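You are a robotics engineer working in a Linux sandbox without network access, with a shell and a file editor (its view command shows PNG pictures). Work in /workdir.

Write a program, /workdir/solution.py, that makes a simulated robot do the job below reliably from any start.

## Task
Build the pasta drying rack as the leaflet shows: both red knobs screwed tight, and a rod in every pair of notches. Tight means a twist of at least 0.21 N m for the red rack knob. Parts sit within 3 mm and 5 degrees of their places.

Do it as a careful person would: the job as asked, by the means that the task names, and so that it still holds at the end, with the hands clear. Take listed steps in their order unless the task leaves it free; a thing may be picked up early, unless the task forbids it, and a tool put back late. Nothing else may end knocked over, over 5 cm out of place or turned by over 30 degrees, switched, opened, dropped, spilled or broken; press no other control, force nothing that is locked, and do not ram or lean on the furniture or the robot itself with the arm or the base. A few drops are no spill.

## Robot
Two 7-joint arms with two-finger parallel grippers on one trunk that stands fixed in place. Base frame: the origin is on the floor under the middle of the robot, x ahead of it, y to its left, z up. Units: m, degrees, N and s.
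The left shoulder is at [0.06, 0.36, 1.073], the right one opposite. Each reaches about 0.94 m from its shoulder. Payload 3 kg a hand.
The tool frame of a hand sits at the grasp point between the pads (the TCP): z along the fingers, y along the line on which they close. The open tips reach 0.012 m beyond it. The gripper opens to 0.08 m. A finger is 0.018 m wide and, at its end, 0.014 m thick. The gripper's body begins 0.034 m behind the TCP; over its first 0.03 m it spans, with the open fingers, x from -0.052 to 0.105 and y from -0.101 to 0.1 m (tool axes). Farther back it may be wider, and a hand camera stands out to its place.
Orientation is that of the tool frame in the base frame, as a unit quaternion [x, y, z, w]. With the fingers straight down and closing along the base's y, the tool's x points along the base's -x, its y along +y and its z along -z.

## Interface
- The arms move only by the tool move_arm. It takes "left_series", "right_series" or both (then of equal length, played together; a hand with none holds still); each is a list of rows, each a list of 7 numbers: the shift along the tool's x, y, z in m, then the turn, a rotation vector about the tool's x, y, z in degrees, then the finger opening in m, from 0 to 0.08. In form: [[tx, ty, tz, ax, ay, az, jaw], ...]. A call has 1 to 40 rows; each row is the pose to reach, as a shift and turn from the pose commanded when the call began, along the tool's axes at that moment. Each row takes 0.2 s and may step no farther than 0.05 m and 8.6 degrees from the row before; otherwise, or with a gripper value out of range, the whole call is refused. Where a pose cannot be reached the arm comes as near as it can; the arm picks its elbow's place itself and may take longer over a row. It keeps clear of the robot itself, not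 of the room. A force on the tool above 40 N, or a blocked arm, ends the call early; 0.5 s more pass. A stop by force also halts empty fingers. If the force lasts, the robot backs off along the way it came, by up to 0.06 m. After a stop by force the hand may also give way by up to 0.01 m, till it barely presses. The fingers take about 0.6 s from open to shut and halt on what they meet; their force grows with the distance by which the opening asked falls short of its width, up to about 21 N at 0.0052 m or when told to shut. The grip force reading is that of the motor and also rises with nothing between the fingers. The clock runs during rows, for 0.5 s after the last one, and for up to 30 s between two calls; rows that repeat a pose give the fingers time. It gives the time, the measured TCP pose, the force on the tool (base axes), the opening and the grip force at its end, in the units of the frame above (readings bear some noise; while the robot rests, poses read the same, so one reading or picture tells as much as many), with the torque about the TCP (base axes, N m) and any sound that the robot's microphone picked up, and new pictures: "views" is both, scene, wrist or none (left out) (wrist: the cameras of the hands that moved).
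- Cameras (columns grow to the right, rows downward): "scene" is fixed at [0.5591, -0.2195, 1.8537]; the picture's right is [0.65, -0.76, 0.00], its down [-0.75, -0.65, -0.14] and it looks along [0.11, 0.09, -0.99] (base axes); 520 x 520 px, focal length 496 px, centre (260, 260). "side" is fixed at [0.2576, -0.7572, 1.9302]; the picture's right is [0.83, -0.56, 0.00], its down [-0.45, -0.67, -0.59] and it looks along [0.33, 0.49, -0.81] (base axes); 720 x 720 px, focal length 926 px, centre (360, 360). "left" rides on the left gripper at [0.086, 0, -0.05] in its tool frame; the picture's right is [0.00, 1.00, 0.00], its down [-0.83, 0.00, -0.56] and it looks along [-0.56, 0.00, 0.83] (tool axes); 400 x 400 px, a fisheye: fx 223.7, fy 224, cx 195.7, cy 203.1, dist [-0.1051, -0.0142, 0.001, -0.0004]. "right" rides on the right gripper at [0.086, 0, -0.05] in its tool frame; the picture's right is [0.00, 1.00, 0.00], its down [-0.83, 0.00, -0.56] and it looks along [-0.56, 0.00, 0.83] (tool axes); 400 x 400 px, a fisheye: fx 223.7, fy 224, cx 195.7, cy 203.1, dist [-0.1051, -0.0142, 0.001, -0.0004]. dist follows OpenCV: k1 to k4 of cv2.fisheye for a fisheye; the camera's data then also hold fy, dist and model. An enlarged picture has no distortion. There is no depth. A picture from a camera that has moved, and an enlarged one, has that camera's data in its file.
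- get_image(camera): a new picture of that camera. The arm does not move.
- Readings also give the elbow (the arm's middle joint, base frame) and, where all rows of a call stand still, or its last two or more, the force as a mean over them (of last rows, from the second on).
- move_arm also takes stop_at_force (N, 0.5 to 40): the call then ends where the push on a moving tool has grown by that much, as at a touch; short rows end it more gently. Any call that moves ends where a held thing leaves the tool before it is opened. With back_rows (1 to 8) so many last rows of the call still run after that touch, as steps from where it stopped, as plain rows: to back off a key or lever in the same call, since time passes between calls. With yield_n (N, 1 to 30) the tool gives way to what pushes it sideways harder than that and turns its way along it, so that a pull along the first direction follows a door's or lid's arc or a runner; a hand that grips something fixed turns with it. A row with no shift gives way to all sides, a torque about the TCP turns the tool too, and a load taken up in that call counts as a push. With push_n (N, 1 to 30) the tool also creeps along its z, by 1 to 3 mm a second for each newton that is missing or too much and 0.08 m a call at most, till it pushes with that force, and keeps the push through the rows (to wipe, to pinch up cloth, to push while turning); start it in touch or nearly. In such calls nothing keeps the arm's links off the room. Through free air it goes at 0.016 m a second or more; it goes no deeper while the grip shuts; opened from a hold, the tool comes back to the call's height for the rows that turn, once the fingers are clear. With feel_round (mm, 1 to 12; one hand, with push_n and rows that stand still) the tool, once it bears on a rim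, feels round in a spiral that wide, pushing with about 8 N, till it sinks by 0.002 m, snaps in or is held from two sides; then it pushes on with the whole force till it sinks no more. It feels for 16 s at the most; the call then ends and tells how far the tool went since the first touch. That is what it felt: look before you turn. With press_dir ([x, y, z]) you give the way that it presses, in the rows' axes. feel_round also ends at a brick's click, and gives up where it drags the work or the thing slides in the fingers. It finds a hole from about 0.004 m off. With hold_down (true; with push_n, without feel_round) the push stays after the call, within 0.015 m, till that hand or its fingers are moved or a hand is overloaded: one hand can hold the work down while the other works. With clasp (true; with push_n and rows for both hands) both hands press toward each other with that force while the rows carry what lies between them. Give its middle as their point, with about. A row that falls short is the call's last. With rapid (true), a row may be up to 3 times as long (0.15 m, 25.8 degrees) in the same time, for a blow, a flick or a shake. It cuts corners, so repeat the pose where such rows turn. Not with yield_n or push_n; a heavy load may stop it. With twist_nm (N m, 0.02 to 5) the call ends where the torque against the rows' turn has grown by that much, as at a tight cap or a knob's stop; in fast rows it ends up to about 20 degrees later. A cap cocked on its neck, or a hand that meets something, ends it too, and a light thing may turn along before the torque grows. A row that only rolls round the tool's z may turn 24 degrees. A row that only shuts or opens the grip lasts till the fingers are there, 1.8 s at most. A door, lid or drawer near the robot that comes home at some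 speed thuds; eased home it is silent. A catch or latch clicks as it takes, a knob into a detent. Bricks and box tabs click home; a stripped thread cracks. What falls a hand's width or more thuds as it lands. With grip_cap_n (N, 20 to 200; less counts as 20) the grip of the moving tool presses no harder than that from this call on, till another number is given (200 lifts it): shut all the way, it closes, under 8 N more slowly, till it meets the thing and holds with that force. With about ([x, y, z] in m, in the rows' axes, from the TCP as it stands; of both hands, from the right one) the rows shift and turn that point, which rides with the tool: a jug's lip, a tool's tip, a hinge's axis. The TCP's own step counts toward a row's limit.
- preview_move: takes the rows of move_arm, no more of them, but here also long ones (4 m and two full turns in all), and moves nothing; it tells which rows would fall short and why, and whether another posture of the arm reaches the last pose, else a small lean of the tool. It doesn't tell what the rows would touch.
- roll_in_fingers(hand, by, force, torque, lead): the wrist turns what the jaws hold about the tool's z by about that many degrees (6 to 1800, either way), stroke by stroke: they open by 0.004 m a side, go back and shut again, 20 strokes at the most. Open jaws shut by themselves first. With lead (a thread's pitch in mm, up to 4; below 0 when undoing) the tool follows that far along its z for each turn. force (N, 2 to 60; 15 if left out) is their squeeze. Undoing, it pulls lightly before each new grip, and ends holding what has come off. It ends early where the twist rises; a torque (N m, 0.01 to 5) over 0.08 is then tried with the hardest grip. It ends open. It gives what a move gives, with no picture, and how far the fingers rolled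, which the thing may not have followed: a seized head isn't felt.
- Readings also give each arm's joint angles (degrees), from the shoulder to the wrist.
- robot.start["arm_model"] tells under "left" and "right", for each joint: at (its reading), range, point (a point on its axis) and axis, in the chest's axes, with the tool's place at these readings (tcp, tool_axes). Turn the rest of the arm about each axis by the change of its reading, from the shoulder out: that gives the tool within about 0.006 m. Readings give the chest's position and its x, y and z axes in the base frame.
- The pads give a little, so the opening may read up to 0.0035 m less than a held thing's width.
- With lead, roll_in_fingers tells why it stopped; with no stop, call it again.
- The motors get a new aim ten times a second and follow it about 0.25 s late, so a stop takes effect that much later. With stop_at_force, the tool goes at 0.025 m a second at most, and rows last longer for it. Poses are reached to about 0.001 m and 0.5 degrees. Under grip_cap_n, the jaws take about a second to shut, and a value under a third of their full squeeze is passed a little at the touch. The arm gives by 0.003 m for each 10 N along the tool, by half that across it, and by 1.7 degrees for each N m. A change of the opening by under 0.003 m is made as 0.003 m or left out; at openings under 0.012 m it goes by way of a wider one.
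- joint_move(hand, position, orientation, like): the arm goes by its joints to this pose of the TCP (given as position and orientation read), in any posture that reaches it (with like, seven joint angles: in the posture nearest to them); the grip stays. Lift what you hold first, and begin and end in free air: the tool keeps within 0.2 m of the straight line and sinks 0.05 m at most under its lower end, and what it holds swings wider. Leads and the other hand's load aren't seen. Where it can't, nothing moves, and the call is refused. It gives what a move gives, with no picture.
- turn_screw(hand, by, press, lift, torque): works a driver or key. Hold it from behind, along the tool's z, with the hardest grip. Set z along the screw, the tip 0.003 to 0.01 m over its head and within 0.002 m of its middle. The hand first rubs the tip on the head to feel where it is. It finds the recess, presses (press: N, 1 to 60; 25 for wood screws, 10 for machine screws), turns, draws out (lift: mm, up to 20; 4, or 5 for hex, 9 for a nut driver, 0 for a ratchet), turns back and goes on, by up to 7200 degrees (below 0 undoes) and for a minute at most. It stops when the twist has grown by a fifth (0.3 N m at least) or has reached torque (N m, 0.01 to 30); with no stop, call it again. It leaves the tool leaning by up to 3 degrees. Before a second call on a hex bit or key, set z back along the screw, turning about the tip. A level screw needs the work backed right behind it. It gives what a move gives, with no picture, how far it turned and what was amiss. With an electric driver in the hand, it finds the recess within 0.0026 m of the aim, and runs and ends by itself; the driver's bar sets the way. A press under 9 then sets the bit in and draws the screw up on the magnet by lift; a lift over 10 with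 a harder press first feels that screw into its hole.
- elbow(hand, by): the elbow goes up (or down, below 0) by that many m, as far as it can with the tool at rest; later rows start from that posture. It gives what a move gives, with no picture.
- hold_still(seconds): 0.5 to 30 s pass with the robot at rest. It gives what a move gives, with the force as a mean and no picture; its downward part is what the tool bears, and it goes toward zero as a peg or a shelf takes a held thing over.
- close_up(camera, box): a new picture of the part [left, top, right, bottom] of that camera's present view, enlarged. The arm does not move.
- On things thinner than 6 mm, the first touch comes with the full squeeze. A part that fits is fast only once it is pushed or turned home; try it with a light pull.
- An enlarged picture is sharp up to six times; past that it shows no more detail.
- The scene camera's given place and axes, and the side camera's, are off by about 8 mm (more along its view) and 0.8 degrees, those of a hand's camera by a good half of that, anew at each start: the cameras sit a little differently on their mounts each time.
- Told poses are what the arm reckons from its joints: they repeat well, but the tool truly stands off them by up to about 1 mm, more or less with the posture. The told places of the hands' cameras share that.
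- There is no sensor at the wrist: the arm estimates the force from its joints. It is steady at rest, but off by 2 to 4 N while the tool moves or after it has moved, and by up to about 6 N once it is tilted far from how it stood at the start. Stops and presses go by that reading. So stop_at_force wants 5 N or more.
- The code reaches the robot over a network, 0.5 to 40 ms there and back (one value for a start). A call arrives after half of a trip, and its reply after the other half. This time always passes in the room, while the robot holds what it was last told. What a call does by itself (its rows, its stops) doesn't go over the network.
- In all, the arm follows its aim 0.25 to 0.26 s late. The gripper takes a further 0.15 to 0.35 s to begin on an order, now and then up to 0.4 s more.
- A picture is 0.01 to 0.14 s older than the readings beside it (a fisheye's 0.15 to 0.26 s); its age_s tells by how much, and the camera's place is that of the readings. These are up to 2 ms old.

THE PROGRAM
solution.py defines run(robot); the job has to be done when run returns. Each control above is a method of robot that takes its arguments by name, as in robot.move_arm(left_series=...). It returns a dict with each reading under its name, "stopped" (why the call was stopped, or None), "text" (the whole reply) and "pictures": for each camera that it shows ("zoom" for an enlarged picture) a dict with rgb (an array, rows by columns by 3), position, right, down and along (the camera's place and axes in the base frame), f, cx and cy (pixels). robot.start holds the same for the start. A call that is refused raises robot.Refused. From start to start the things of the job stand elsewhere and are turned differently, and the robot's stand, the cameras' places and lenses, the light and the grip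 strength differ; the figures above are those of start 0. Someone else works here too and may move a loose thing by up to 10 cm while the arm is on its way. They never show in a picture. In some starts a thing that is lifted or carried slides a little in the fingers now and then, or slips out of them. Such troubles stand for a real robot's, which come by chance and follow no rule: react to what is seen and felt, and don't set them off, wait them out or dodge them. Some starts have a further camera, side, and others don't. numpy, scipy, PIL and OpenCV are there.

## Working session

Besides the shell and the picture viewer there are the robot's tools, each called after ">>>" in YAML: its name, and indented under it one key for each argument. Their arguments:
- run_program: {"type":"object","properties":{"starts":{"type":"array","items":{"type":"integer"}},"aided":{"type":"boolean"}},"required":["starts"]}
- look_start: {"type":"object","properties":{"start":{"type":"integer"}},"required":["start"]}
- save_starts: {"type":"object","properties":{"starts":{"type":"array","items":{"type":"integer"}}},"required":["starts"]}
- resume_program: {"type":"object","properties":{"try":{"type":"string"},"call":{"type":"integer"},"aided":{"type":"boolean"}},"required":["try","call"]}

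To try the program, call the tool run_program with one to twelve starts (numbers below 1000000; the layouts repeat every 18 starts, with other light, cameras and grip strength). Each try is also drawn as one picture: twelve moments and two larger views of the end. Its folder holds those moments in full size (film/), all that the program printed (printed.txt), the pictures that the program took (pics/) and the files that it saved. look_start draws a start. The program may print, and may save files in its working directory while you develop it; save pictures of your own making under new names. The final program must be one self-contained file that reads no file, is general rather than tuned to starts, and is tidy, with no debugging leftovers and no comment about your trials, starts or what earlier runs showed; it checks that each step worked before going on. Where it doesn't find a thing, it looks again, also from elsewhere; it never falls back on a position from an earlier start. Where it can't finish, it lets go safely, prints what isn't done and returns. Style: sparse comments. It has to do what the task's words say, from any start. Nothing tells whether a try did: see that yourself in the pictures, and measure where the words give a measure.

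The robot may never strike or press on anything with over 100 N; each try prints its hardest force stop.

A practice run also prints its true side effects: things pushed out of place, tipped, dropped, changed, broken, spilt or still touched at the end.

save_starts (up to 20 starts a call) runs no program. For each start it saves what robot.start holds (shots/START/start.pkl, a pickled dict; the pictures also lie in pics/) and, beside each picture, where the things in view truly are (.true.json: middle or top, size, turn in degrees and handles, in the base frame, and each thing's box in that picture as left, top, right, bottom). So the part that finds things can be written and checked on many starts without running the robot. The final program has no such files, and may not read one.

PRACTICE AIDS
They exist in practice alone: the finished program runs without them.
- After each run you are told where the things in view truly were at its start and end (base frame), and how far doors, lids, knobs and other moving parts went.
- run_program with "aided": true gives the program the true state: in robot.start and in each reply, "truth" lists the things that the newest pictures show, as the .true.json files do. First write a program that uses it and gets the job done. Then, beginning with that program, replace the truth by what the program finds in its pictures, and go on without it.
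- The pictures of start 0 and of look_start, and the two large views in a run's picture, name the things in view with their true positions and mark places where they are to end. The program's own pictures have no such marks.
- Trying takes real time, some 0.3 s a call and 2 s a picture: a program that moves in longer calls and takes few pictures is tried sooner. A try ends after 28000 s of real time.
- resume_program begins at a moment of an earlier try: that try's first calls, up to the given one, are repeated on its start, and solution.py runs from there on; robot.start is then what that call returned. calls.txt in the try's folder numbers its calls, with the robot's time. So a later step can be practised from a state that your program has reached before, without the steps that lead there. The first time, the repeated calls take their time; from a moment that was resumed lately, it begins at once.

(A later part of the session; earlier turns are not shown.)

```bash
cd /workdir; cat src/e_plan.py
```

```text
# ---------------------------------------------------------------- planning

HOVER = 0.07
OPENING = {UPRIGHT: 0.036, RAIL: 0.036, KNOB: 0.039, ROD: 0.015}
FITTINGS = {UPRIGHT: [turn(z=spin) for spin in range(0, 360, 90)],
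            RAIL: [turn(z=spin) for spin in (0, 180)],
            KNOB: [turn(z=spin) for spin in range(0, 360, 15)],
            ROD: [turn(x=flip) @ turn(z=spin) for flip in (0, 180) for spin in np.arange(0, 360, 7.5)]}


def holds(part, middle_only=False):
    """Ways to take a part, as (effort, tool pose)."""
    if part.shape is UPRIGHT:
        for spin, lean in itertools.product(range(0, 360, 90), (20, 10, 30, 0, 45)):
            yield abs(lean - 20) / 20, part.pose @ turn(z=spin) @ hand_pose((-0.006 * (lean > 40), 0, 0.146), 0, lean)
    elif part.shape is RAIL:
        frame = level(part)
        top = apply(inverse(frame), part.corners)[:, 2].max()
        spots = [0.0] if middle_only else [0.0, -0.043, 0.043]
        for spin, lean, along, rise in itertools.product((0, 180), (8, 0, -12, -25), spots, (-0.001, 0.002, 0.005)):
            yield (abs(lean - 8) / 25 + 25 * abs(along) + 200 * (rise + 0.001),
                   frame @ hand_pose((along, 0, top + rise), spin, lean))
    elif part.shape is ROD:
        for spin, lean, along, roll in itertools.product((0, 180), (0, -12), (0.035, 0, -0.03), np.arange(-3, 4) * 7.5):
            yield (abs(lean) / 15 + 10 * abs(along - 0.035) + abs(roll) / 40,
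                   level(part) @ turn(z=spin) @ turn(x=roll) @ hand_pose((along, 0, 0.005), 0, lean))
    else:
        lying = 45 < part.tilt < 135
        yaws = heading(part.pose[:3, 2]) + np.arange(0, 360, 90) if lying else np.arange(0, 360, 15)
        leans = [0] if middle_only else [0, 25, -25, -47]
        for yaw, lean, height in itertools.product(yaws, leans, (0.017, 0.021, 0.025)):
            point = [*apply(part.pose, (0, 0, 0.013))[:2], part.lowest + height + 0.0005 * bool(lean)]
            yield abs(lean) / 100 + 200 * (height - 0.017), hand_pose(point, yaw, lean)


def landing(knob):
    """The effort still to come when a knob is let go in this attitude."""
    return knob.tilt / 50 if knob.tilt < 25 else 3 if 75 < knob.tilt < 112 else 6 if knob.tilt > 170 else np.inf


class Bench:
    """The robot and what it knows about the table."""

    def __init__(self, robot):
        self.robot, self.readings = robot, robot.start
        self.arms = self.left, self.right = Arm(self, "left"), Arm(self, "right")
        self.table = self.base = self.board = self.tray = self.ground = self.brink = None
        self.loose, self.filled, self.doubt = [], [], 0

    def call(self, name, **arguments):
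        try:
            reply = getattr(self.robot, name)(**arguments)
        except self.robot.Refused as refusal:
            raise Setback(f"{name} was refused: {refusal}") from None
        if "left_position" in reply:
            self.readings = reply
        return reply

    @property
    def slabs(self):
        return [slab for slab in (self.base, self.board, self.tray) if slab]

    @property
    def rack(self):
        return [place.on(self.base) for place in self.filled]

    def things(self, *without):
        return [thing for thing in self.slabs + self.rack + self.loose if thing not in without]

    def floor(self, x, y):
        """The height of what a thing at (x, y) would lie on."""
        return max((slab.pose[2, 3] for slab in self.slabs if slab.distance(np.array([[x, y, slab.middle[2]]]))[0] < 0),
                   default=self.table)

    def room(self, points, things, radii=0.0):
        """The least distance of points from the table and from things; above 0.025 m it is rough."""
        gaps = [points[:, 2] - (self.table or 0.0)] + [thing.distance(points, radii + 0.025) for thing in things]
        return (np.min(gaps, axis=0) - radii).min()

    def strain(self, arm, tool, opening, things, between=None):
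        """How cramped it is to work at this pose and leave it again; between is the part between the fingers."""
        if slant(tool) > 49 or not arm.reaches(tool, 0.01):
            return np.inf
        poses = [tool, tool @ shift(z=-HOVER / 3), tool @ shift(z=-HOVER), shift(z=0.04) @ tool]
        slack, cost = min(map(arm.slack, poses)), 0.0
        if slack < 0.004:
            return np.inf
        fingers = 2 * len(FINGER_POINTS)
        for pose in poses:
            body = arm.body(pose, opening)
            tips, hand = self.room(body[:fingers], things), self.room(body[fingers:], things, BODY_RADII[fingers:])
            own = self.room(body[fingers:], [between], BODY_RADII[fingers:]) if between else np.inf
            if tips < 0 or min(hand, own) < 0.002:
                return np.inf
            cost = max(cost, 3 * max(0, 1 - tips / 0.004) ** 2 + 3 * max(0, 1 - min(hand, own + 0.01) / 0.015) ** 2)
        return cost + 2 * max(0, 1 - slack / 0.025) ** 2 + (arm.winding(tool) / 180) ** 4 + self.doubt * RANDOM.random()

    def choose(self, part, options, goals, arms, things=None):
        """The easiest (arm, tool pose at the part, pose to bring it to), or None.

        goals(arm, grasp) lists (effort, pose of the part) by rising effort.
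        """
        things, opening = self.things(part) if things is None else things, OPENING[part.shape]
        picks = [(effort + 3 * rank + self.strain(arm, hold, opening, things, part), arm, hold)
                 for effort, hold in options for rank, arm in enumerate(arms)]
        best, choice, known = np.inf, None, {}
        for cost, arm, hold in sorted(picks, key=lambda pick: pick[0]):
            if cost >= best:
                break
            grasp = inverse(hold) @ part.pose
            for effort, pose in goals(arm, grasp):
                if cost + effort >= best:
                    break
                tool = pose @ inverse(grasp)
                key = arm.side, (tool.round(3) + 0.0).tobytes()
                if key not in known:
                    known[key] = self.strain(arm, tool, opening, things, Part(part.shape, pose))
                if cost + effort + known[key] < best:
                    best, choice = cost + effort + known[key], (arm, hold, pose)
        return choice

    def arms_for(self, part):
        return sorted(self.arms, key=lambda arm: np.linalg.norm(part.middle - arm.shoulder))

    def plan_mounting(self, part, place):
        seat = place.on(self.base).pose
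        drops = (0.001, 0.003, 0.005) if part.shape is ROD else (0.0,)

        def goals(arm, grasp):
            poses = [(slant(seat @ fitting @ inverse(grasp)), seat @ fitting) for fitting in FITTINGS[part.shape]]
            return sorted((((tilt / 45) ** 2 + 200 * drop, shift(z=drop) @ pose) for tilt, pose in poses for drop in drops
                           if tilt < 49), key=lambda goal: goal[0])

        return self.choose(part, holds(part, middle_only=True), goals, self.arms_for(part))

    def free_spots(self, arm, part, things):
        """Bare spots on the table as (effort, x, y), well away from the rack and handy for the part's usual arm."""
        usual = self.right if part.shape is ROD else self.left
        spots = GRID[::12, ::12][self.ground[::12, ::12] > 0.035]
        points = np.c_[spots, np.full(len(spots), self.table + 0.008)]
        free = np.min([thing.distance(points) for thing in things] + [self.ground_at(points)], axis=0)
        ranges = [np.linalg.norm(spots - one.shoulder[:2], axis=1) for one in (arm, usual)]
        effort = (25 * (0.075 - free).clip(0) + 10 * (np.abs(ranges[1] - 0.67) - 0.04).clip(0)
                  + 5 * (0.35 - np.linalg.norm(spots - self.base.middle[:2], axis=1)).clip(0))
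        order = [i for i in np.argsort(effort) if free[i] > 0.035 and ranges[0][i] < 0.8]
        return [(effort[i], *spots[i]) for i in order[:30]]

    def ground_at(self, points):
        return sample(self.ground, (points[None, :, 1::-1] - GRID[0, 0, ::-1]) / CELL)[0]

    def set_downs(self, arm, shape, grasp, tool, spots, things):
        """Ways to set a part down on one of these spots, as (effort, pose) by rising effort; a knob may be turned over."""
        attitudes = []
        for change in (0, -25, 25, -47, 47, -72, 72) if shape is KNOB else (0,):
            hand = tool @ turn(y=change)
            part = Part(shape, hand @ grasp)
            effort = landing(part) if shape is KNOB else 0
            if slant(hand) < 49 and effort < np.inf:
                sunk = part.lowest - arm.body(hand, OPENING[shape])[:, 2].min()
                attitudes += [(effort, turn(z=yaw) @ part.pose, max(0, sunk + 0.002)) for yaw in range(0, 360, 20)]
        for (effort, attitude, rise), (extra, x, y) in sorted(itertools.product(attitudes, spots),
                                                              key=lambda pair: pair[0][0] + pair[1][0]):
            part = resting(shape, attitude, x, y, self.table + rise)
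            points = apply(part.pose, shape.cover)
            if self.ground_at(points).min() > 0.015 and self.room(points + 0.01 * UP * 4, ()) > 0 and min(
                    thing.distance(points).min() for thing in things) > (0.03 if shape is RAIL else 0.02):
                yield effort + extra, part.pose

    def plan_set_down(self, part):
        things = self.things(part) + [place.on(self.base) for place in PLACES if place not in self.filled]
        spots = {arm: self.free_spots(arm, part, things) for arm in self.arms}

        def goals(arm, grasp):
            return self.set_downs(arm, part.shape, grasp, part.pose @ inverse(grasp), spots[arm], things)

        return self.choose(part, holds(part), goals, self.arms_for(part))

    def headroom(self, arm, tool, things):
        room = self.room(arm.body(tool, arm.opening or arm.gap), things, BODY_RADII)
        return min(room, self.room(apply(tool @ arm.grasp, arm.load.cover), things)) if arm.load else room

    def route(self, arm, goal):
        """Poses that lead to goal over or round whatever is in the way."""
        start, things = arm.tool, self.things()
        ends = [(pose, self.headroom(arm, pose, things) - 0.002) for pose in (start, goal)]

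        def passable(row):
            wanted = min(0.02, *(room + 0.15 * np.hypot(*(row - pose)[:2, 3]) for pose, room in ends))
            return arm.slack(row) > min(0.003, arm.slack(start)) and self.headroom(arm, row, things) > wanted

        low = min(start[2, 3], goal[2, 3])
        for rise, inward in sorted(itertools.product(np.arange(0, 0.43, 0.035), (0, 0.08, 0.2)), key=sum):
            first, last = (shift(z=max(0, low + rise - pose[2, 3])) @ pose for pose in (start, goal))
            vias = [arm.drawn_in(first), arm.drawn_in(first, inward), arm.drawn_in(last, inward), arm.drawn_in(last)]
            poses = [start, *vias, goal] if rise or inward else [start, goal]
            poses = [pose for before, pose in itertools.pairwise(poses) if not np.allclose(before, pose)] or [goal]
            rows = arm.path([start, *poses], 0.015, 6)
            if all(passable(rows[i]) for i in RANDOM.permutation(len(rows))):
                return poses
        raise Setback(f"no clear way for the {arm.side} hand")

    def travel(self, arm, goal):
        """Goes to goal, with the other hand parked."""
        for other in self.arms:
            if other is not arm and apart(other.tool, other.home) > 0.02:
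                other.move(*self.route(other, other.home), step=0.04)
        arm.move(*self.route(arm, goal), step=0.04)

    def viewpoint(self, arm, part, distance, leans=(0, -17, -34)):
        """A tool pose from which the camera has a good view of a part."""
        things, now = self.things(part), arm.coordinates(arm.tool)
        points = apply(part.pose, part.shape.points[::max(1, len(part.shape.points) // 40)])
        best, choice = np.inf, None
        for more, (rank, lean), yaw in itertools.product((0, 0.07, 0.14), enumerate(leans), range(0, 360, 30)):
            tool = arm.vantage(part.middle, distance + more, yaw, lean)
            cost = 0.4 * rank + 10 * more + abs(arm.coordinates(tool)[6] - now[6]) / 250 + self.doubt * RANDOM.random()
            if cost < best and arm.reaches(tool, 0.015) and self.headroom(arm, tool, self.things()) > 0.022:
                eye = (tool @ arm.mount)[:3, 3]
                cost += 6 * np.any([thing.hides(eye, points) for thing in things], axis=0).mean()
                if cost < best:
                    best, choice = cost, tool
        if choice is None:
            raise Setback(f"no view of the {part.shape.name}")
        return choice


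def push_ways():
    """Two-finger pushes in the base's frame, as complex numbers: hand's spot, inward normal, shifts, turns."""
    ways, lengths = [], 0.015 * np.arange(1, 11)
    for normal in (1, -1, 1j, -1j):
        depth, spots = (0.12, [(0, -0.02), (0, 0), (0, 0.02)]) if normal.real else (
            0.07, [(-0.05, -0.07), (-0.025, -0.035), (0, 0), (0.025, 0.035), (0.05, 0.07)])
        for (along, lever), force in itertools.product(spots, np.exp(1j * np.radians([-20, 0, 20]))):
            rate = -(depth * force.imag + lever * force.real) / 0.018 + 1e-6
            turns = np.exp(1j * rate * lengths)
            ways.append((normal * (1j * along - depth), normal, normal * force * (turns - 1) / (1j * rate), turns))
    return map(np.array, zip(*ways))


class PushPlanner:
    """Finds pushes that bring the rack's base to where both hands can work on it."""

    SPOTS, NORMALS, SHIFTS, TURNS = push_ways()
    RIM = np.array([complex(x, y) for x, y, _ in skin((-0.118, -0.068, 0), (0.118, 0.068, 0), 0.035)
                    if abs(x) > 0.11 or abs(y) > 0.06])

    def __init__(self, bench):
        things = bench.slabs[1:] + bench.loose
        self.left, self.right = (complex(*arm.shoulder[:2]) for arm in bench.arms)
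        self.low, self.tall, self.brink = *(self.distances(things, bench.table + z) for z in (0.003, 0.12)), bench.brink
        self.start = complex(*bench.base.pose[:2, 3]), complex(*bench.base.pose[:2, 0])

    @staticmethod
    def distances(things, z):
        points = np.c_[GRID.reshape(-1, 2), np.full(GRID.size // 2, z)]
        gaps = [thing.distance(np.c_[points[:, :2], points[:, 2].clip(thing.middle[2])], 0.12) for thing in things]
        return np.min([np.ones(len(points)), *gaps], axis=0).reshape(GRID.shape[:2])

    @staticmethod
    def at(plan, spots):
        spots = (spots - complex(*GRID[0, 0])) / CELL
        return plan[np.rint(spots.real).astype(int).clip(0, plan.shape[0] - 1),
                    np.rint(spots.imag).astype(int).clip(0, plan.shape[1] - 1)]

    def rim(self, middle, way):
        return middle[..., None] + way[..., None] * self.RIM

    def shortfall(self, middle, way, spare=0.0):
        """By how much holes or rods lie out of reach, or the base stands over the table's edge."""
        middle, way = np.asarray(middle), np.asarray(way)
        total = (spare - 0.008 - self.at(self.brink, self.rim(middle, way)).min(axis=-1)).clip(0)
        for side in (-1, 1):
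            rod = middle + side * NOTCH_X[-1] * 1j * way - self.right
            total = total + (np.abs(middle + side * HOLE_X * way - self.left) - 0.78 + spare).clip(0)
            total = total + (np.abs(rod) - 0.8 - 0.095 * np.abs((rod / way).imag) / np.abs(rod) + spare).clip(0)
        return total

    def successors(self, middle, way):
        """All states one push away, of shape (states, ways, lengths), and which of them are safe to get to."""
        before, was = middle[:, None, None], way[:, None, None]
        middles = np.concatenate([np.broadcast_to(before, (len(middle), len(self.SPOTS), 1)), before + was * self.SHIFTS], 2)
        ways = was * np.c_[np.ones(len(self.SPOTS)), self.TURNS]
        normal = ways * self.NORMALS[:, None]
        hand = middles + ways * self.SPOTS[:, None] - 0.012 * normal
        safe = np.ones(middles.shape, bool)
        for plan, wanted in (self.low, 0.012), (self.brink, -0.025):
            gaps = self.at(plan, self.rim(middles, ways)).min(axis=3)
            safe &= gaps > np.minimum(wanted, gaps[..., :1] - 0.002)
        for plan, along, wanted in [(self.low, 0.047, 0.02), (self.tall, 0.07, 0.055)]:
            for side in (-1, 1):
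                safe &= self.at(plan, hand + side * along * 1j * normal) > wanted
        reached = [np.logical_and.accumulate(np.abs(hand - shoulder) < 0.785 + 0.075 * np.abs(
            ((hand - shoulder) / normal).real / np.abs(hand - shoulder)), axis=2) for shoulder in (self.left, self.right)]
        safe = np.logical_and.accumulate(safe, axis=2) & np.any(reached, axis=0)
        return middles[..., 1:], ways[..., 1:], safe[..., 1:]

    def first_pushes(self):
        """Pushes to begin with, as (way, length), the most promising first."""
        middle, way = (np.array([value]) for value in self.start)
        effort, first, worth = np.zeros(1), None, {}
        for _ in range(7):
            middles, ways, safe = self.successors(middle, way)
            state, push, length = np.nonzero(safe)
            middle, way, effort = middles[safe], ways[safe], effort[state] + 1 + 0.05 * length
            first = np.c_[push, length] if first is None else first[state]
            lacking = self.shortfall(middle, way, 0.008)
            score = effort + 300 * lacking
            order = np.argsort(score)
            for index in order[:300]:
                worth[tuple(first[index])] = min(score[index], worth.get(tuple(first[index]), np.inf))
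            if not len(order) or lacking[order[0]] == 0:
                break
            cells = np.c_[middle.real / 0.012, middle.imag / 0.02, np.angle(way) / 0.1].round()[order]
            keep = order[np.sort(np.unique(cells, axis=0, return_index=True)[1])[:500]]
            middle, way, effort, first = middle[keep], way[keep], effort[keep], first[keep]
        staying = 300 * self.shortfall(*self.start, 0.008)
        return [push for push in sorted(worth, key=worth.get) if worth[push] < staying]

    def motion(self, push, length):
        """The spot to push at (x points inward) and the base's poses on the way, in the base's frame."""
        spot = flat(self.SPOTS[push].real, self.SPOTS[push].imag, 0, np.angle(self.NORMALS[push], deg=True))
        steps = zip(self.SHIFTS[push, :length + 1], self.TURNS[push])
        return spot, [flat(step.real, step.imag, 0, np.angle(way, deg=True)) for step, way in steps]
```

```bash
cd /workdir; cat src/f_look.py
```

```text
# ---------------------------------------------------------------- keeping track of the parts

SWEEP_X, SWEEP_Z = 0.73, 1.13
SWEEP_Y = {"right": (-0.55, -0.35, -0.15), "left": (0.02, 0.22, 0.42, 0.62)}
LYING = (0.003, 0.003, 0.001, 0.5, 0.5, 2)


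def attitudes(shape, yaw):
    """The ways in which a part can lie."""
    if shape is KNOB:
        return [turn(), turn(x=180)] + [turn(z=spin) @ turn(y=90) for spin in range(0, 360, 30)]
    if shape is RAIL:
        return [turn(z=yaw) @ turn(x=roll) for roll in (0, 90, -90, 180)]
    return [turn(z=yaw + spin) @ turn(y=90) for spin in ((0,) if shape is ROD else (0, 180))]


def attempt_fit(part, views, spread, frame=None, screens=()):
    try:
        return fit(part, views, spread, frame, screens)
    except Setback:
        return part, 0.0


def clashes(part, others):
    """Whether a part would lie inside one of the others."""
    core = apply(part.pose, part.shape.middle + np.outer(np.linspace(-0.4, 0.4, 25), np.where(
        part.shape.high - part.shape.low > 0.1, part.shape.high - part.shape.low, 0)))
    return any((other.distance(core) < 0).mean() > 0.2 for other in others)


class Lookout(Bench):
    def __init__(self, robot):
        super().__init__(robot)
        self.calibrated = False

    def sweep(self):
        """Wide views of the whole table from above, as (arm, view); each sweep looks from other points."""
        views = []
        for arm in self.right, self.left:
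            arm.opening = 0.08
            for y in SWEEP_Y[arm.side]:
                eye = (SWEEP_X, y, SWEEP_Z) + min(1, self.doubt) * RANDOM.uniform((-0.03, -0.04, 0), (0.03, 0.04, 0.02))
                self.travel(arm, arm.vantage(eye, 0, arm.bearing(eye) - 172 * arm.sign, -34))
                arm.rest()
                views.append((arm, arm.look()))
        return views

    def find_slab(self, survey, shape, known, rise=0.0005):
        z, (length, width, _) = survey.table - shape.low[2], shape.high - shape.low
        guesses = [Part(shape, flat(x, y, z, yaw)) for x, y, yaw in survey.bars(shape.colour, z, length, width, 3)]
        fits = [attempt_fit(guess, survey.views, (0.006, 0.006, rise, 0, 0, 3), screens=self.rack)
                for guess in ([known] if known else []) + guesses]
        fits = [(backed * (0.5 + survey.likeness(slab)), backed, slab) for slab, backed in fits
                if not clashes(slab, [other for other in self.slabs if other.shape is not shape and shape is not BASE])]
        _, backed, slab = max(fits, key=lambda found: found[0], default=(0, 0, None))
        if backed < 0.35:
            raise Setback(f"the {shape.name} was not found")
        return Part(shape, slab.pose @ turn(z=180)) if known and slab.pose[:3, 0] @ known.pose[:3, 0] < 0 else slab

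    def calibrate(self, arm):
        """Finds how the hand's camera truly sits, from three views of the base."""
        middle, views = self.base.pose[:3, 3], []
        for yaw, lean in (-180, -36), (-90, 0), (0, 10):
            tool = arm.vantage(middle, 0.36, arm.bearing(middle) + arm.sign * yaw, lean)
            tool[2, 3] = max(tool[2, 3], middle[2] + 0.24)
            self.travel(arm, arm.drawn_in(tool))
            arm.rest()
            views.append(arm.look(self.base.corners, 12))
        self.solve(arm, views, 0.01)
        return views

    def solve(self, arm, views, rise):
        mount, pose, worst = solve_mount(self.base, views, arm.mount, rise)
        if worst > 0.0006:
            raise Setback("the views of the base do not agree")
        arm.mount, self.base, self.table = mount, Part(BASE, pose), pose[2, 3] + BASE.low[2]

    def feel_height(self):
        """Touches the base's top, and corrects all heights by what is felt."""
        spots = [apply(self.base.pose, (x, y, 0.012)) for x in (-0.05, 0, 0.05) for y in (-0.03, 0.03)]
        things = self.things(self.base)
        options = [(self.strain(arm, hand_pose(spot, yaw), 0.012, things), arm, hand_pose(spot, yaw))
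                   for arm in self.arms for spot in spots for yaw in range(0, 360, 45)]
        strain, arm, tool = min(options, key=lambda option: option[0])
        if strain == np.inf:
            return
        arm.opening = 0.012
        self.travel(arm, shift(z=0.02) @ tool)
        arm.move(shift(z=0.008) @ tool)
        touched = arm.move(shift(z=-0.008) @ tool, step=0.002, stop_at_force=6)
        error = arm.tool[2, 3] - tool[2, 3]
        arm.move(shift(z=0.04) @ tool)
        if not touched or abs(error) > 0.007:
            raise Setback("the base is not where it was seen")
        self.table += error
        for thing in self.slabs + self.loose:
            thing.pose = shift(z=error) @ thing.pose

    def review(self):
        """Looks over the whole table and finds every part anew."""
        hints, sweep = self.loose, self.sweep()
        views = [view for _, view in sweep]
        if not self.calibrated:
            self.base = self.find_slab(Survey(views, table_height(views) - 0.01), BASE, None, 0.012)
            sights = {arm: self.calibrate(arm) for arm in self.arms[::-1]}
            for arm, view in sweep:
                view.camera = view.tool @ arm.mount
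        survey = Survey(views, self.table)
        self.base = self.find_slab(survey, BASE, self.base)
        self.board = self.find_slab(survey, BOARD, self.board)
        self.tray = self.find_slab(survey, TRAY, self.tray)
        self.brink, self.loose = survey.brink(self.slabs), []
        if self.filled or any(self.base.distance(hint.corners).min() < 0.2 and hint.middle[2] > self.table + 0.06
                              and self.base.distance(hint.middle[None] * (1, 1, 0) + self.base.middle * UP)[0] < 0.06
                              for hint in hints):
            self.inspect_rack()
            survey = Survey(views, self.table, self.rack)
        for shape in UPRIGHT, ROD, RAIL, KNOB:
            self.find(shape, survey, [hint for hint in hints if hint.shape is shape])
        self.ground = survey.ground(self.things(), self.brink)
        if not self.calibrated:
            self.feel_height()
            for arm in self.arms:
                self.solve(arm, sights[arm], 0.00003)
            self.calibrated = True
        for part in [part for part in self.loose if part.shape in (RAIL, KNOB)]:
            self.examine(part)

    def missing(self, shape):
        return sum(place.shape is shape for place in PLACES) - sum(thing.shape is shape for thing in self.things())

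    def guesses(self, shape, survey):
        """Groups of poses in which a part of this shape may be, the likeliest group first."""
        if shape is UPRIGHT:
            for flip, (x, y) in itertools.product((0, 180), BOARD_HOLES):
                yield [Part(shape, self.board.pose @ turn(z=flip) @ shift(x, y, 0.0075))]
            for x, y, _ in survey.posts(5):
                yield [resting(shape, turn(z=yaw), x, y, self.floor(x, y)) for yaw in (0, 30, 60)]
        length, width, height = {UPRIGHT: (0.17, 0.022, 0.02), RAIL: (0.244, 0.026, 0.028),
                                 KNOB: (0.024, 0.024, 0.025), ROD: (0.233, 0.01, 0.02)}[shape]
        for x, y, yaw in survey.bars(shape.colour, self.table + height, length, width, 16 if shape is ROD else 7):
            floor = self.floor(x, y) + (0.0085 if shape is ROD and self.floor(x, y) == self.tray.pose[2, 3] else 0)
            yield [resting(shape, attitude, x, y, floor) for attitude in attitudes(shape, yaw)[:4]]
        if shape is ROD and self.filled:
            z = self.base.pose[2, 3] + RAIL_SEAT_Z + RAIL_Z
            for x, y, yaw in Survey(survey.views, self.table).bars(shape.colour, z + 0.005, length, width, 12):
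                if self.base.distance(np.array([[x, y, self.base.middle[2]]]))[0] < 0.06:
                    yield [resting(shape, attitudes(shape, yaw)[0], x, y, z)]

    def find(self, shape, survey, hints):
        """Adds the loose parts of this shape that the wide views bear out."""
        found, spread = [], (0.004, 0.004, 0.003, 1.5, 1.5, 3)
        for group in itertools.chain([[hint] for hint in hints], self.guesses(shape, survey)):
            if sum(worth > 0.6 for worth, _ in found) >= self.missing(shape):
                break
            fits = [attempt_fit(guess, survey.views, spread, screens=self.rack) for guess in group]
            worth, part = max(((backed * min(1, 0.3 + survey.likeness(part)), part) for part, backed in fits),
                              key=lambda one: one[0])
            rivals = [one for one in found if clashes(part, [one[1]])]
            if worth > 0.3 and not clashes(part, self.things()) and all(worth > other for other, _ in rivals):
                found = [one for one in found if one not in rivals] + [(worth, part)]
        found = [part for _, part in sorted(found, key=lambda one: -one[0])[:self.missing(shape)]]
        if shape is UPRIGHT and found and self.board.distance(found[0].corners).min() < 0.001:
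            if apply(inverse(self.board.pose), found[0].middle)[1] * BOARD_HOLES[0][1] < 0:
                self.board = Part(BOARD, self.board.pose @ turn(z=180))
        self.loose += found

    def view_of(self, part, distance, leans=(0, -17, -34), arm=None):
        arm = arm or self.arms_for(part)[0]
        arm.opening = 0.08
        self.travel(arm, self.viewpoint(arm, part, distance, leans))
        arm.rest()
        return arm.look(part.corners, 18)

    def examine(self, part):
        """Takes a close look at a loose part to tell how it lies."""
        shape, (x, y, _) = part.shape, part.middle
        view = self.view_of(part, 0.18 if shape is KNOB else 0.27, (0, -17) if shape is KNOB else (-17, 0, -34))
        screens, yaw = self.things(part, *self.slabs), heading(part.pose[:3, 0 if shape is RAIL else 2])
        if shape is KNOB:
            x, y, _ = red_middle(view, np.array([x, y, self.floor(x, y) + 0.012]))
            x, y, _ = red_middle(view, np.array([x, y, self.floor(x, y) + 0.012]))
        guesses = [resting(shape, attitude, x, y, self.floor(x, y)) for attitude in attitudes(shape, yaw)] + [part]
        fits = [attempt_fit(guess, [view], (0.0015, 0.0015, 0.0007, 2, 2, 10) if shape is KNOB else
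                            (0.003, 0.003, 0.003, 6, 1.5, 2), None if shape is KNOB else level(guess), screens)
                for guess in guesses]

        def worth(found):
            hole_shows = shape is KNOB and found[1] > 0.4 and backing(found[0], [view], screens, marks_only=True) > 0.6
            return found[1] + 0.3 * hole_shows

        seen, backed = max(fits, key=worth)
        if backed < 0.5:
            self.loose.remove(part)
            raise Setback(f"the {shape.name} is not where it was expected")
        part.pose = seen.pose

    def measure_base(self, spread, arm=None):
        view = self.view_of(self.base, 0.33, (-34, -17), arm)
        seen, backed = fit(self.base, [view], (spread, spread, 0, 0, 0, 500 * spread), screens=self.rack + self.loose)
        if backed < 0.5:
            raise Setback("the base is not where it was expected")
        self.base = seen

    def rack_view(self, arm):
        """A view of the whole rack from above; it also tells where the base is."""
        top = Part(BASE, self.base.pose @ shift(z=RAIL_SEAT_Z + 0.03))
        arm.opening = 0.08
        self.travel(arm, self.viewpoint(arm, top, 0.27, (-34,)))
        arm.rest()
        view = arm.look()
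        seen, backed = fit(self.base, [view], (0.003, 0.003, 0, 0, 0, 1.5), screens=self.rack)
        if backed < 0.45:
            raise Setback("the base is not where it was")
        self.base = seen
        return view

    def sight(self, place, views, spread=(0.003, 0.003, 0.0005, 0.5, 0.5, 2)):
        """The part at a place as the views show it, or None."""
        screens = [other.on(self.base) for other in self.filled if other is not place]
        seen, backed = attempt_fit(place.on(self.base), views, spread, screens=screens)
        return seen if backed > 0.5 else None

    def inspect_rack(self):
        """Finds out which places are filled; a part that sits near its place but not in it counts as loose."""
        views = [self.rack_view(self.left)]
        views.append(self.view_of(Part(BASE, self.base.pose @ shift(z=0.1)), 0.36, (0, -17), self.left))
        filled = []
        for place in PLACES:
            below = [other for other in PLACES[:PLACES.index(place)] if other.shape is not place.shape and
                     (place.shape is ROD or other.offset[0, 3] == place.offset[0, 3])]
            if all(other in filled for other in below):
                seen = self.sight(place, views, (0.003, 0.003, 0.005, 1.5, 1.5, 2))
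                error = seen and np.abs(seen.middle - place.on(self.base).middle)
                if seen and error[:2].max() < 0.01 and error[2] < (0.016 if place.shape is KNOB else 0.004):
                    filled.append(place)
                elif seen and error.max() < 0.025 and not clashes(seen, self.rack + self.loose):
                    self.loose.append(seen)
        self.filled = filled
```

```bash
cd /workdir; cat src/g_job.py
```

```text
# ---------------------------------------------------------------- the job

TAPS = sorted(itertools.product(range(-3, 4), range(-2, 3)), key=lambda tap: tap[0] ** 2 + 1.8 * tap[1] ** 2)
WIDTHS = {UPRIGHT: (0.018, 0.026), RAIL: (0.009, 0.029), KNOB: (0.018, 0.031), ROD: (0.005, 0.012)}
SLIDING = (0.004, 0.0007, 0.004, 0.7, 4, 0.7)
STEADY = (0.001, 0.0005, 0.001, 0.5, 1, 0.5)
PITCH, TIGHT = 0.001, 0.4


def squared(part):
    """A rail as it will sit between the pads, which even out a small tilt."""
    if part.shape is not RAIL:
        return part
    frame = level(part)
    roll = 90 * round(heading((inverse(frame) @ part.pose)[1:3, 1]) / 90)
    return Part(RAIL, frame @ turn(x=roll) @ shift(*-RAIL.middle))


class Job(Lookout):
    def __init__(self, robot):
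        super().__init__(robot)
        self.tight, self.true, self.pushes, self.rails = set(), set(), 0, None

    def take(self, arm, part, hold):
        """Looks once more, grips the part and lifts it."""
        shape = part.shape
        arm.opening = OPENING[shape]
        self.travel(arm, hold @ shift(z=-HOVER))
        arm.rest()
        near = apply(part.pose, shape.cover)
        view = arm.look(near[np.linalg.norm(near - hold[:3, 3], axis=1) < (0.09 if shape is RAIL else 0.2)], 16)
        seen, backed = fit(part, [view], LYING, screens=self.things(part, *self.slabs))
        if backed < 0.5 or apart(seen.pose, part.pose) > 0.008:
            raise Setback(f"the {shape.name} is not where it was")
        grasp = inverse(hold) @ squared(part).pose
        if shape is KNOB:
            hold = shift(*(seen.middle - part.middle) * (1, 1, 0)) @ hold
        else:
            hold = squared(seen).pose @ inverse(grasp)
        part.pose = seen.pose
        arm.settle(hold @ shift(z=-0.028), 0.02)
        if arm.move(hold, step=0.005, stop_at_force=10):
            raise Setback(f"the fingers met something beside the {shape.name}")
        if not WIDTHS[shape][0] < arm.grip(0) < WIDTHS[shape][1]:
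            raise Setback(f"the fingers missed the {shape.name}")
        self.loose.remove(part)
        arm.load, arm.grasp = shape, grasp
        arm.move(shift(z=0.035) @ arm.tool, step=0.01)

    def check_load(self, arm, views, spread):
        """Measures how the load sits in the fingers."""
        held, backed = fit(arm.carried, views, spread, arm.tool)
        if backed < 0.5:
            raise Setback(f"the {arm.load.name} has slipped")
        arm.grasp = inverse(arm.tool) @ held.pose

    def check_target(self, arm, part, views, spread, frame=None):
        """Measures, in the same views as the load, the part that is to take it."""
        screens = [arm.carried] + [thing for thing in self.rack if apart(thing.pose, part.pose) > 0.012]
        seen, backed = fit(part, views, spread, frame, screens)
        if backed < 0.45:
            raise Setback(f"the {part.shape.name} is not where it was")
        return seen

    def carry(self, arm, pose):
        """Takes the load to a pose and looks whether it has slid on the way."""
        for _ in range(2):
            self.travel(arm, pose @ inverse(arm.grasp))
            arm.rest()
            view = arm.look(arm.carried.corners, 16)
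            self.check_load(arm, [view], SLIDING)
            if np.linalg.norm(arm.carried.corners - apply(pose, arm.load.corners), axis=1).max() < 0.005:
                break
        return view

    def release(self, arm, opening=None):
        part = arm.carried
        arm.grip(opening or OPENING[arm.load])
        arm.load = None
        self.loose.append(part)
        arm.move(arm.tool @ shift(z=-0.02), arm.drawn_in(arm.tool @ shift(z=-HOVER)), step=0.012)
        return part

    def insert(self, arm, goal, entry, pitch):
        """Lowers the load into goal; where it meets the rim, entry above goal, it taps round about."""
        frame = turn(z=heading((goal @ inverse(arm.grasp))[:3, 0]))
        for tap in TAPS:
            aim = shift(*apply(frame, (*tap, 0)) * pitch) @ goal
            arm.bring(shift(z=entry + 0.003) @ aim)
            arm.lower(0.009, 6)
            if arm.carried.pose[2, 3] < goal[2, 3] + entry - 0.003:
                arm.lower(arm.carried.pose[2, 3] - goal[2, 3] + 0.004, 6 if arm.load is KNOB else 10)
                if arm.carried.pose[2, 3] < goal[2, 3] + 0.0025:
                    return
            arm.move(shift(z=goal[2, 3] + entry + 0.003 - arm.carried.pose[2, 3]) @ arm.tool, step=0.005)
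        raise Setback(f"the {arm.load.name} does not go home")

    def set_upright(self, arm, place, goal):
        self.carry(arm, shift(z=0.04) @ goal)
        arm.bring(shift(z=0.026) @ goal)
        arm.rest()
        views = [arm.look(arm.carried.corners), arm.look(apply(goal, block((-0.012, -0.012, -0.008), (0.012, 0.012, 0.035))))]
        self.check_load(arm, views, STEADY)
        base = self.check_target(arm, self.base, views, (0.002, 0.002, 0, 0, 0, 0.4))
        self.insert(arm, base.pose @ inverse(self.base.pose) @ goal, -FOOT_Z, 0.0008)
        self.loose.remove(self.release(arm))

    def below(self, place, shape):
        return next(other for other in PLACES if other.shape is shape and other.offset[0, 3] == place.offset[0, 3])

    def set_rail(self, arm, place, goal):
        upright = self.below(place, UPRIGHT).on(self.base)
        aside = goal[:3, 1] * np.sign(goal[:3, 1] @ (arm.shoulder - goal[:3, 3]))
        views = [self.carry(arm, shift(*0.035 * aside + 0.042 * UP) @ goal)]
        views += [arm.look(apply(arm.carried.pose, block((-0.03, -0.013, 0), (0.03, 0.013, RAIL_Z)))),
                  arm.look(apply(upright.pose, block((-0.015, -0.015, 0.13), (0.015, 0.015, STUD_Z))))]
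        self.check_load(arm, views[:2], STEADY)
        seen = self.check_target(arm, upright, views[::2], (0.001, 0.001, 0.0002, 0.7, 0.7, 2), upright.pose)
        twisted = heading((inverse(upright.pose) @ seen.pose)[:3, 0])
        aim = flat(*apply(seen.pose, (0, 0, TENON_Z))[:2], goal[2, 3], heading(goal[:3, 0]) + twisted)
        arm.bring(shift(z=0.038) @ aim)
        self.insert(arm, aim, TENON_Z - RAIL_SEAT_Z, 0.0008)
        arm.move(shift(*arm.carried.pose[:3, 3]) @ turn(z=-twisted) @ shift(*-arm.carried.pose[:3, 3]) @ arm.tool, angle=2)
        self.loose.remove(self.release(arm))

    def find_stud(self, arm, place, view):
        upright = self.below(place, UPRIGHT).on(self.base)
        rail = self.below(place, RAIL).on(self.base)
        rail = self.check_target(arm, rail, [view], (0.002, 0.002, 0.0002, 0.3, 0.3, 3))
        upright = Part(UPRIGHT, rail.pose @ turn(z=-90) @ shift(z=-RAIL_SEAT_Z))
        seen, _ = fit(upright, [view], (0.0006, 0.0006, 0, 0, 0, 3), screens=[arm.carried, rail])
        return apply(seen.pose, (0, 0, STUD_Z))

    def set_knob(self, arm, place, goal):
        self.carry(arm, shift(z=0.032) @ goal)
        view = arm.look(np.vstack([arm.carried.corners, apply(goal, ring(0.02, 0))]))
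        self.check_load(arm, [view], STEADY)
        stud = self.find_stud(arm, place, view)
        self.insert(arm, flat(*stud - 0.006 * UP, heading(goal[:3, 0])), 0.006, 0.0015)
        arm.load = None
        self.filled.append(place)
        self.screw(arm, place, stud)

    def turn_knob(self, arm, axis, angle, step, press=0.0, **options):
        """Turns the hand clockwise about a vertical axis, following the thread."""
        back = inverse(arm.tool)
        rows = [shift(*axis - (press + PITCH * turned / 360) * UP) @ turn(z=-turned) @ shift(*-axis) @ arm.tool
                for turned in np.linspace(0, angle, int(np.ceil(angle / step)) + 1)[1:]]
        return arm.play([untwist(back @ row) for row in rows], **options)

    def regrip_knob(self, arm, axis):
        """Opens the fingers, winds the wrist back and grips again."""
        arm.grip(0.038)
        start = hand_pose((*axis[:2], arm.tool[2, 3]), arm.mid_yaw(axis) + 140)
        count = int(np.ceil((140 - arm.winding(arm.tool)) / 22))
        if count > 0:
            arm.play([(0, 0, 0, 0, 0, angle) for angle in np.linspace(0, arm.winding(arm.tool) - 140, count + 1)[1:]])
        arm.settle(start)
        if not WIDTHS[KNOB][0] < arm.grip(0) < WIDTHS[KNOB][1]:
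            raise Setback("the fingers missed the knob")

    def twist_felt(self, arm):
        arm.rest()
        return arm.reading("torque")[2]

    def screw(self, arm, place, axis):
        """Turns the gripped knob down stroke by stroke, and then slowly on until it is tight."""
        turned = 0
        while turned < 3600:
            before = arm.winding(arm.tool)
            met = self.turn_knob(arm, axis, min(275, before + 140), 7, 0.001 if turned < 400 else 0.0003, twist_nm=0.25)
            turned += max(20, before - arm.winding(arm.tool))
            twists = [self.twist_felt(arm)] if met else [0]
            while 0.2 < twists[-1] < TIGHT and len(twists) < 6:
                self.turn_knob(arm, axis, 4, 2)
                twists.append(self.twist_felt(arm))
            if twists[-1] > 0.2:
                arm.grip(0.038)
                if twists[-1] - self.twist_felt(arm) > 0.3:
                    arm.move(shift(z=0.05) @ arm.tool, step=0.012)
                    return self.check_knob(arm, place)
            if twists[-1] > 0.2 or arm.winding(arm.tool) < -100:
                self.regrip_knob(arm, axis)
        raise Setback("the knob does not get tight")

    def check_knob(self, arm, place):
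        """A knob that is tight has to sit down on its rail."""
        arm.rest()
        knob = place.on(self.base)
        view = arm.look(np.vstack([knob.corners, apply(knob.pose, ring(0.04, 0))]))
        rail = self.sight(self.below(place, RAIL), [view], (0.003, 0.003, 0.0002, 0.3, 0.3, 4))
        if not rail:
            raise Setback("the rail is not where it was")
        knob = Part(KNOB, rail.pose @ shift(z=RAIL_Z))
        seen, backed = fit(knob, [view], (0.0004, 0.0004, 0.003, 0, 0, 0))
        if backed < 0.5 or seen.pose[2, 3] > knob.pose[2, 3] + 0.002:
            raise Setback("the knob does not sit on its rail")
        self.tight.add(place)

    def tighten(self, place):
        """Goes on with a knob that is already on its stud."""
        knob = place.on(self.base)
        arm = self.arms_for(knob)[0]
        arm.opening = 0.038
        self.travel(arm, hand_pose(knob.middle + 0.06 * UP, arm.mid_yaw(knob.middle) + 60))
        arm.rest()
        view = arm.look(np.vstack([knob.corners, apply(knob.pose, ring(0.04, 0.01))]))
        seen, backed = fit(Part(KNOB, shift(z=0.003) @ knob.pose), [view], (0.001, 0.001, 0.004, 0, 0, 0))
        if backed < 0.5:
            raise Setback("the knob is not on its stud")
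        axis = apply(seen.pose, (0, 0, 0.017))
        if arm.move(hand_pose(axis, arm.mid_yaw(axis) + 60), step=0.005, stop_at_force=8):
            raise Setback("the fingers met something beside the knob")
        self.regrip_knob(arm, axis)
        self.screw(arm, place, axis)

    def square(self, place):
        """Turns a rail, which the tightening has twisted along, back across the base."""
        rail = place.on(self.base)
        things = [thing for thing in self.things() if apart(thing.pose, rail.pose) > 0.001]
        options = [(self.strain(arm, hold, OPENING[RAIL], things, rail) + effort, arm, hold) for arm in self.arms
                   for along, effort in [(-0.069, 0), (0.069, 0), (-0.043, 0.5), (0.043, 0.5)] for spin in (0, 180)
                   for hold in [rail.pose @ hand_pose((along, 0, RAIL_Z), spin)]]
        strain, arm, hold = min(options, key=lambda option: option[0])
        grasp, aim = inverse(rail.pose) @ hold, 0.0
        for number in range(5):
            seen = self.sight(place, [self.rack_view(arm)], (0.002, 0.002, 0.0005, 0.5, 0.5, 4))
            if not seen:
                raise Setback("the rail is not where it was")
            error = wrap(heading(seen.pose[:3, 0]) - heading(place.on(self.base).pose[:3, 0]), 180)
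            if abs(error) < 0.5 + 0.2 * number or strain == np.inf or number == 4:
                break
            aim = np.clip(aim - error, -3, 3) if number else 0.0
            arm.opening = OPENING[RAIL]
            self.travel(arm, shift(z=0.04) @ seen.pose @ grasp)
            if arm.move(seen.pose @ grasp, step=0.005, stop_at_force=8):
                raise Setback("the fingers met something beside the rail")
            arm.grip(0)
            arm.move(seen.pose @ turn(z=aim - error) @ grasp, step=0.002, angle=1.5, stop_at_force=12)
            arm.grip(OPENING[RAIL])
            arm.move(shift(z=0.04) @ arm.tool, step=0.012)
        self.true.add(place)

    def measure_rails(self, arm):
        view = self.rack_view(arm)
        self.rails = [self.sight(place, [view]) for place in PLACES if place.shape is RAIL]
        if not all(self.rails):
            raise Setback("a rail is not where it was")
        return view

    def notches(self, place):
        """The pose of a rod that lies in this place's notches, as the rails were last seen."""
        one, other = (apply(rail.pose, (place.offset[1, 3], 0, ROD_Z)) for rail in self.rails)
        return flat(*(one + other) / 2, heading(other - one)) @ turn(y=90)

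    def set_rod(self, arm, place, goal):
        goal = self.notches(place) @ inverse(place.on(self.base).pose) @ goal
        view = self.carry(arm, shift(z=0.022) @ goal)
        rail = min(self.rails, key=lambda one: np.linalg.norm(one.middle - view.eye))
        notch = apply(rail.pose, (place.offset[1, 3], 0, ROD_Z))
        views = [view, arm.look(notch + block((-0.025, -0.025, -0.01), (0.025, 0.025, 0.03)))]
        self.check_load(arm, views, STEADY)
        seen = self.check_target(arm, rail, views, (0.0015, 0.0015, 0.001, 0.3, 0.3, 0.3), shift(*notch))
        goal = shift(*apply(seen.pose, (place.offset[1, 3], 0, ROD_Z)) - notch) @ goal
        arm.bring(shift(z=0.012) @ goal)
        arm.lower(0.012, 6)
        rod = self.release(arm)
        view, ideal = self.measure_rails(arm), Part(ROD, self.notches(place))
        seen, backed = fit(Part(ROD, self.notches(place)), [view], (0.002, 0.002, 0.0005, 0.3, 0.3, 1), screens=self.rack)
        ends = apply(inverse(level(ideal)) @ level(seen), [(-HOLE_X, 0, 0), (HOLE_X, 0, 0)])
        if backed < 0.45 or np.abs(ends[:, 1]).max() > 0.0025 or abs(ends[:, 0].mean()) > 0.003:
            raise Setback("a rod missed its notches")
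        self.loose.remove(rod)

    def mount(self, place):
        """Fills a place with the handiest loose part; tells whether there was one."""
        parts = [part for part in self.loose if part.shape is place.shape]
        for part in sorted(parts, key=lambda one: (-round(one.middle[2] / 0.03), one.middle[0])):
            plan = self.plan_mounting(part, place)
            if plan:
                arm, hold, goal = plan
                if place.shape is ROD and not self.rails:
                    self.measure_rails(arm)
                self.take(arm, part, hold)
                {UPRIGHT: self.set_upright, RAIL: self.set_rail, KNOB: self.set_knob, ROD: self.set_rod}[part.shape](
                    arm, place, goal)
                if place not in self.filled:
                    self.filled.append(place)
                return True
        return False

    def put_down(self, arm, pose):
        self.carry(arm, shift(z=0.035) @ pose)
        tool = pose @ inverse(arm.grasp)
        height = min(Part(arm.load, pose).lowest + 0.001, arm.body(tool, OPENING[arm.load])[:, 2].min() - 0.0015) - self.table
        arm.move(shift(z=0.008 - height) @ tool, step=0.01)
        arm.lower(0.008, 6)
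        return self.release(arm)

    def set_aside(self, part):
        """Takes a part to a bare spot, turning a knob over on the way; tells whether there was a way to."""
        plan = self.plan_set_down(part)
        if plan:
            arm, hold, pose = plan
            self.take(arm, part, hold)
            part = self.put_down(arm, pose)
            if part.shape in (RAIL, KNOB):
                self.examine(part)
        return bool(plan)

    def tip(self, rail):
        """Tips a rail over one of its long edges, toward its foot; tells whether there was room to."""
        on_side = rail.tilt < 135
        half, height = (RAIL_Z / 2, 2 * RAIL.high[1]) if on_side else (RAIL.high[1], RAIL_Z)
        pivot = flat(*rail.middle[:2], self.table, heading(rail.pose[:3, 2 if on_side else 1])) @ shift(x=-half)
        fallen = resting(RAIL, rail.pose, *apply(pivot, (-height, 0, 0))[:2], self.table)
        things, swept = self.things(rail), apply(fallen.pose, RAIL.cover)
        if rail.lowest > self.table + 0.005 or min(thing.distance(swept).min() for thing in things) < 0.006:
            return False
        edge = [apply(turn(y=-angle), (2 * half, 0, height)) + (0.009, 0, 0.006) for angle in range(0, 65, 5)]
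        options = [(max(self.strain(arm, pose, 0.016, things, rail) for pose in (poses[0], poses[-1])), arm, poses)
                   for arm in self.arms for yaw in (0, 180)
                   for poses in [[pivot @ hand_pose(point, yaw) for point in [edge[0] + (0.007, 0, 0), *edge]]]]
        strain, arm, poses = min(options, key=lambda option: option[0])
        if strain == np.inf or self.ground_at(fallen.middle[None])[0] < 0.015:
            return False
        arm.opening = 0.016
        self.travel(arm, shift(z=0.03) @ poses[0])
        if arm.move(poses[0], step=0.005, stop_at_force=8) or arm.move(*poses[1:], stop_at_force=12):
            raise Setback("the rail does not tip")
        arm.move(shift(z=0.05) @ arm.tool)
        rail.pose = resting(RAIL, rail.pose, *apply(pivot, (-height / 2, 0, 0))[:2], self.table).pose
        self.examine(rail)
        return True

    def push_base(self):
        """Gives the base one push toward where it is handy; tells whether there was a useful one."""
        planner = PushPlanner(self)
        if planner.shortfall(*planner.start) == 0:
            return False
        things, before = self.things(self.base), self.base.pose
        for push in planner.first_pushes()[:60]:
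            spot, steps = planner.motion(*push)
            options = []
            for arm, lean, yaw in itertools.product(self.arms, (0, -12, 12, -24, 24, -33), (0, 180)):
                hand = hand_pose((0, 0, 0), yaw, lean)
                fingers = apply(hand, FINGER_POINTS)
                z = BASE.low[2] + 0.006 - fingers[:, 2].min()
                hand = spot @ shift(-fingers[fingers[:, 2] + z < 0.003, 0].max(), 0, z) @ hand
                poses = [before @ shift(*-0.007 * spot[:3, 0]) @ hand]
                poses += [shift(z=0.004 * (i + 1) / len(steps)) @ before @ step @ hand for i, step in enumerate(steps)]
                strain = abs(lean) / 15 + max(self.strain(arm, poses[0], 0.08, things, self.base),
                                              self.strain(arm, poses[-1], 0.08, things, Part(BASE, before @ steps[-1])))
                if strain < np.inf and abs(arm.winding(poses[0]) - arm.winding(poses[-1])) < 90:
                    options.append((strain, arm, poses))
            if options:
                _, arm, poses = min(options, key=lambda option: option[0])
                self.pushes, arm.opening, self.rails = self.pushes + 1, 0.08, None
                self.travel(arm, poses[0] @ shift(z=-0.05))
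                if arm.move(poses[0], step=0.005, stop_at_force=10):
                    raise Setback("the fingers met something beside the base")
                stuck = arm.move(*poses[1:], step=0.005, angle=2, stop_at_force=20)
                self.base = Part(BASE, before @ steps[-1])
                clear = shift(*-0.006 * (self.base.pose @ spot)[:3, 0]) @ arm.tool
                arm.move(clear, arm.drawn_in(clear @ shift(z=-0.06)), step=0.015)
                if stuck:
                    raise Setback("the base does not slide")
                self.measure_base(0.01, arm)
                return True
        return False

    def crowded(self, part):
        """Whether the rack will be in the way of the hand that takes this part."""
        things = self.things(part) + [place.on(self.base) for place in PLACES[:6] if place not in self.filled]

        def ease(obstacles):
            return min(effort + self.strain(self.left, hold, OPENING[part.shape], obstacles, part)
                       for effort, hold in holds(part, middle_only=True))

        return ease(things) > ease(self.things(part)) + 2.5

    def advance(self):
        """Does the next step; tells whether there was one."""
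        for part in self.loose:
            if part.shape in (RAIL, KNOB) and part.tilt > 40 and (part.shape is RAIL and self.tip(part) or self.set_aside(part)):
                return True
        if self.pushes < 14 and len(self.filled) < len(PLACES) and self.push_base():
            return True
        for part in self.loose:
            if part.shape in (RAIL, KNOB) and not self.filled and self.crowded(part) and self.set_aside(part):
                return True
        for place in self.filled:
            if place.shape is KNOB and place not in self.tight:
                self.tighten(place)
                return True
        for shape, arm in (UPRIGHT, self.left), (RAIL, self.left), (KNOB, self.left), (ROD, self.right):
            empty = [place for place in PLACES if place.shape is shape and place not in self.filled]
            askew = [place for place in self.filled if place.shape is RAIL and place not in self.true]
            if shape is ROD and askew:
                self.square(askew[0])
                return True
            if empty:
                away = np.sign(self.base.pose[:3, 1] @ (self.base.middle - arm.shoulder))
                place = max(empty, key=lambda one: (away * one.offset[1, 3], apart(one.on(self.base).pose, arm.home)))
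                if self.mount(place) or any(self.set_aside(part) for part in self.loose if part.shape is shape):
                    return True
                raise Setback(f"no {shape.name} can be taken" if not self.missing(shape) else f"a {shape.name} was not found")
        return False

    def let_go(self):
        """Frees both hands, setting down what they carry."""
        for arm in self.arms:
            if arm.load and arm.gap < WIDTHS[arm.load][0]:
                arm.load = None
            if arm.load:
                arm.move(arm.drawn_in(shift(z=0.035) @ arm.tool), step=0.01)
                held, things = arm.carried, self.things() + [place.on(self.base) for place in PLACES]
                spots = self.free_spots(arm, held, things)
                for _, pose in self.set_downs(arm, arm.load, arm.grasp, arm.tool, spots, things):
                    if self.strain(arm, pose @ inverse(arm.grasp), OPENING[arm.load], things) < np.inf:
                        self.put_down(arm, pose)
                        break
            elif arm.tool[2, 3] < arm.home[2, 3] - 0.05:
                arm.grip(min(0.08, max(0.015, arm.gap + 0.01 * (arm.opening == 0))))
                arm.move(arm.drawn_in(arm.tool @ shift(z=-0.04)), step=0.01)

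    def park(self):
        for arm in self.arms:
            self.travel(arm, arm.home)

    def undone(self):
        empty = [place.shape.name for place in PLACES if place not in self.filled]
        report = [f"{empty.count(name)} x {name} not in place" for name in dict.fromkeys(empty)]
        return report + ["a knob is not tight" for place in self.filled if place.shape is KNOB and place not in self.tight]

    def build(self):
        for arm in self.arms:
            arm.move(arm.drawn_in(shift(z=max(0, arm.home[2, 3] - arm.tool[2, 3])) @ arm.tool))
        for _ in range(12):
            try:
                self.let_go()
                self.review()
                for _ in range(60):
                    if not self.advance():
                        self.inspect_rack()
                        if not self.undone():
                            return
            except Setback as setback:
                print(f"setback: {setback}")
                self.doubt, self.rails = self.doubt + 0.3, None
                self.tight &= set(self.filled)


def run(robot):
    job = Job(robot)
    job.build()
    for step in job.let_go, job.park:
        try:
            step()
        except Setback as setback:
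            print(f"setback: {setback}")
    print("not done: " + "; ".join(job.undone()) if job.undone() else "the rack is built")
```

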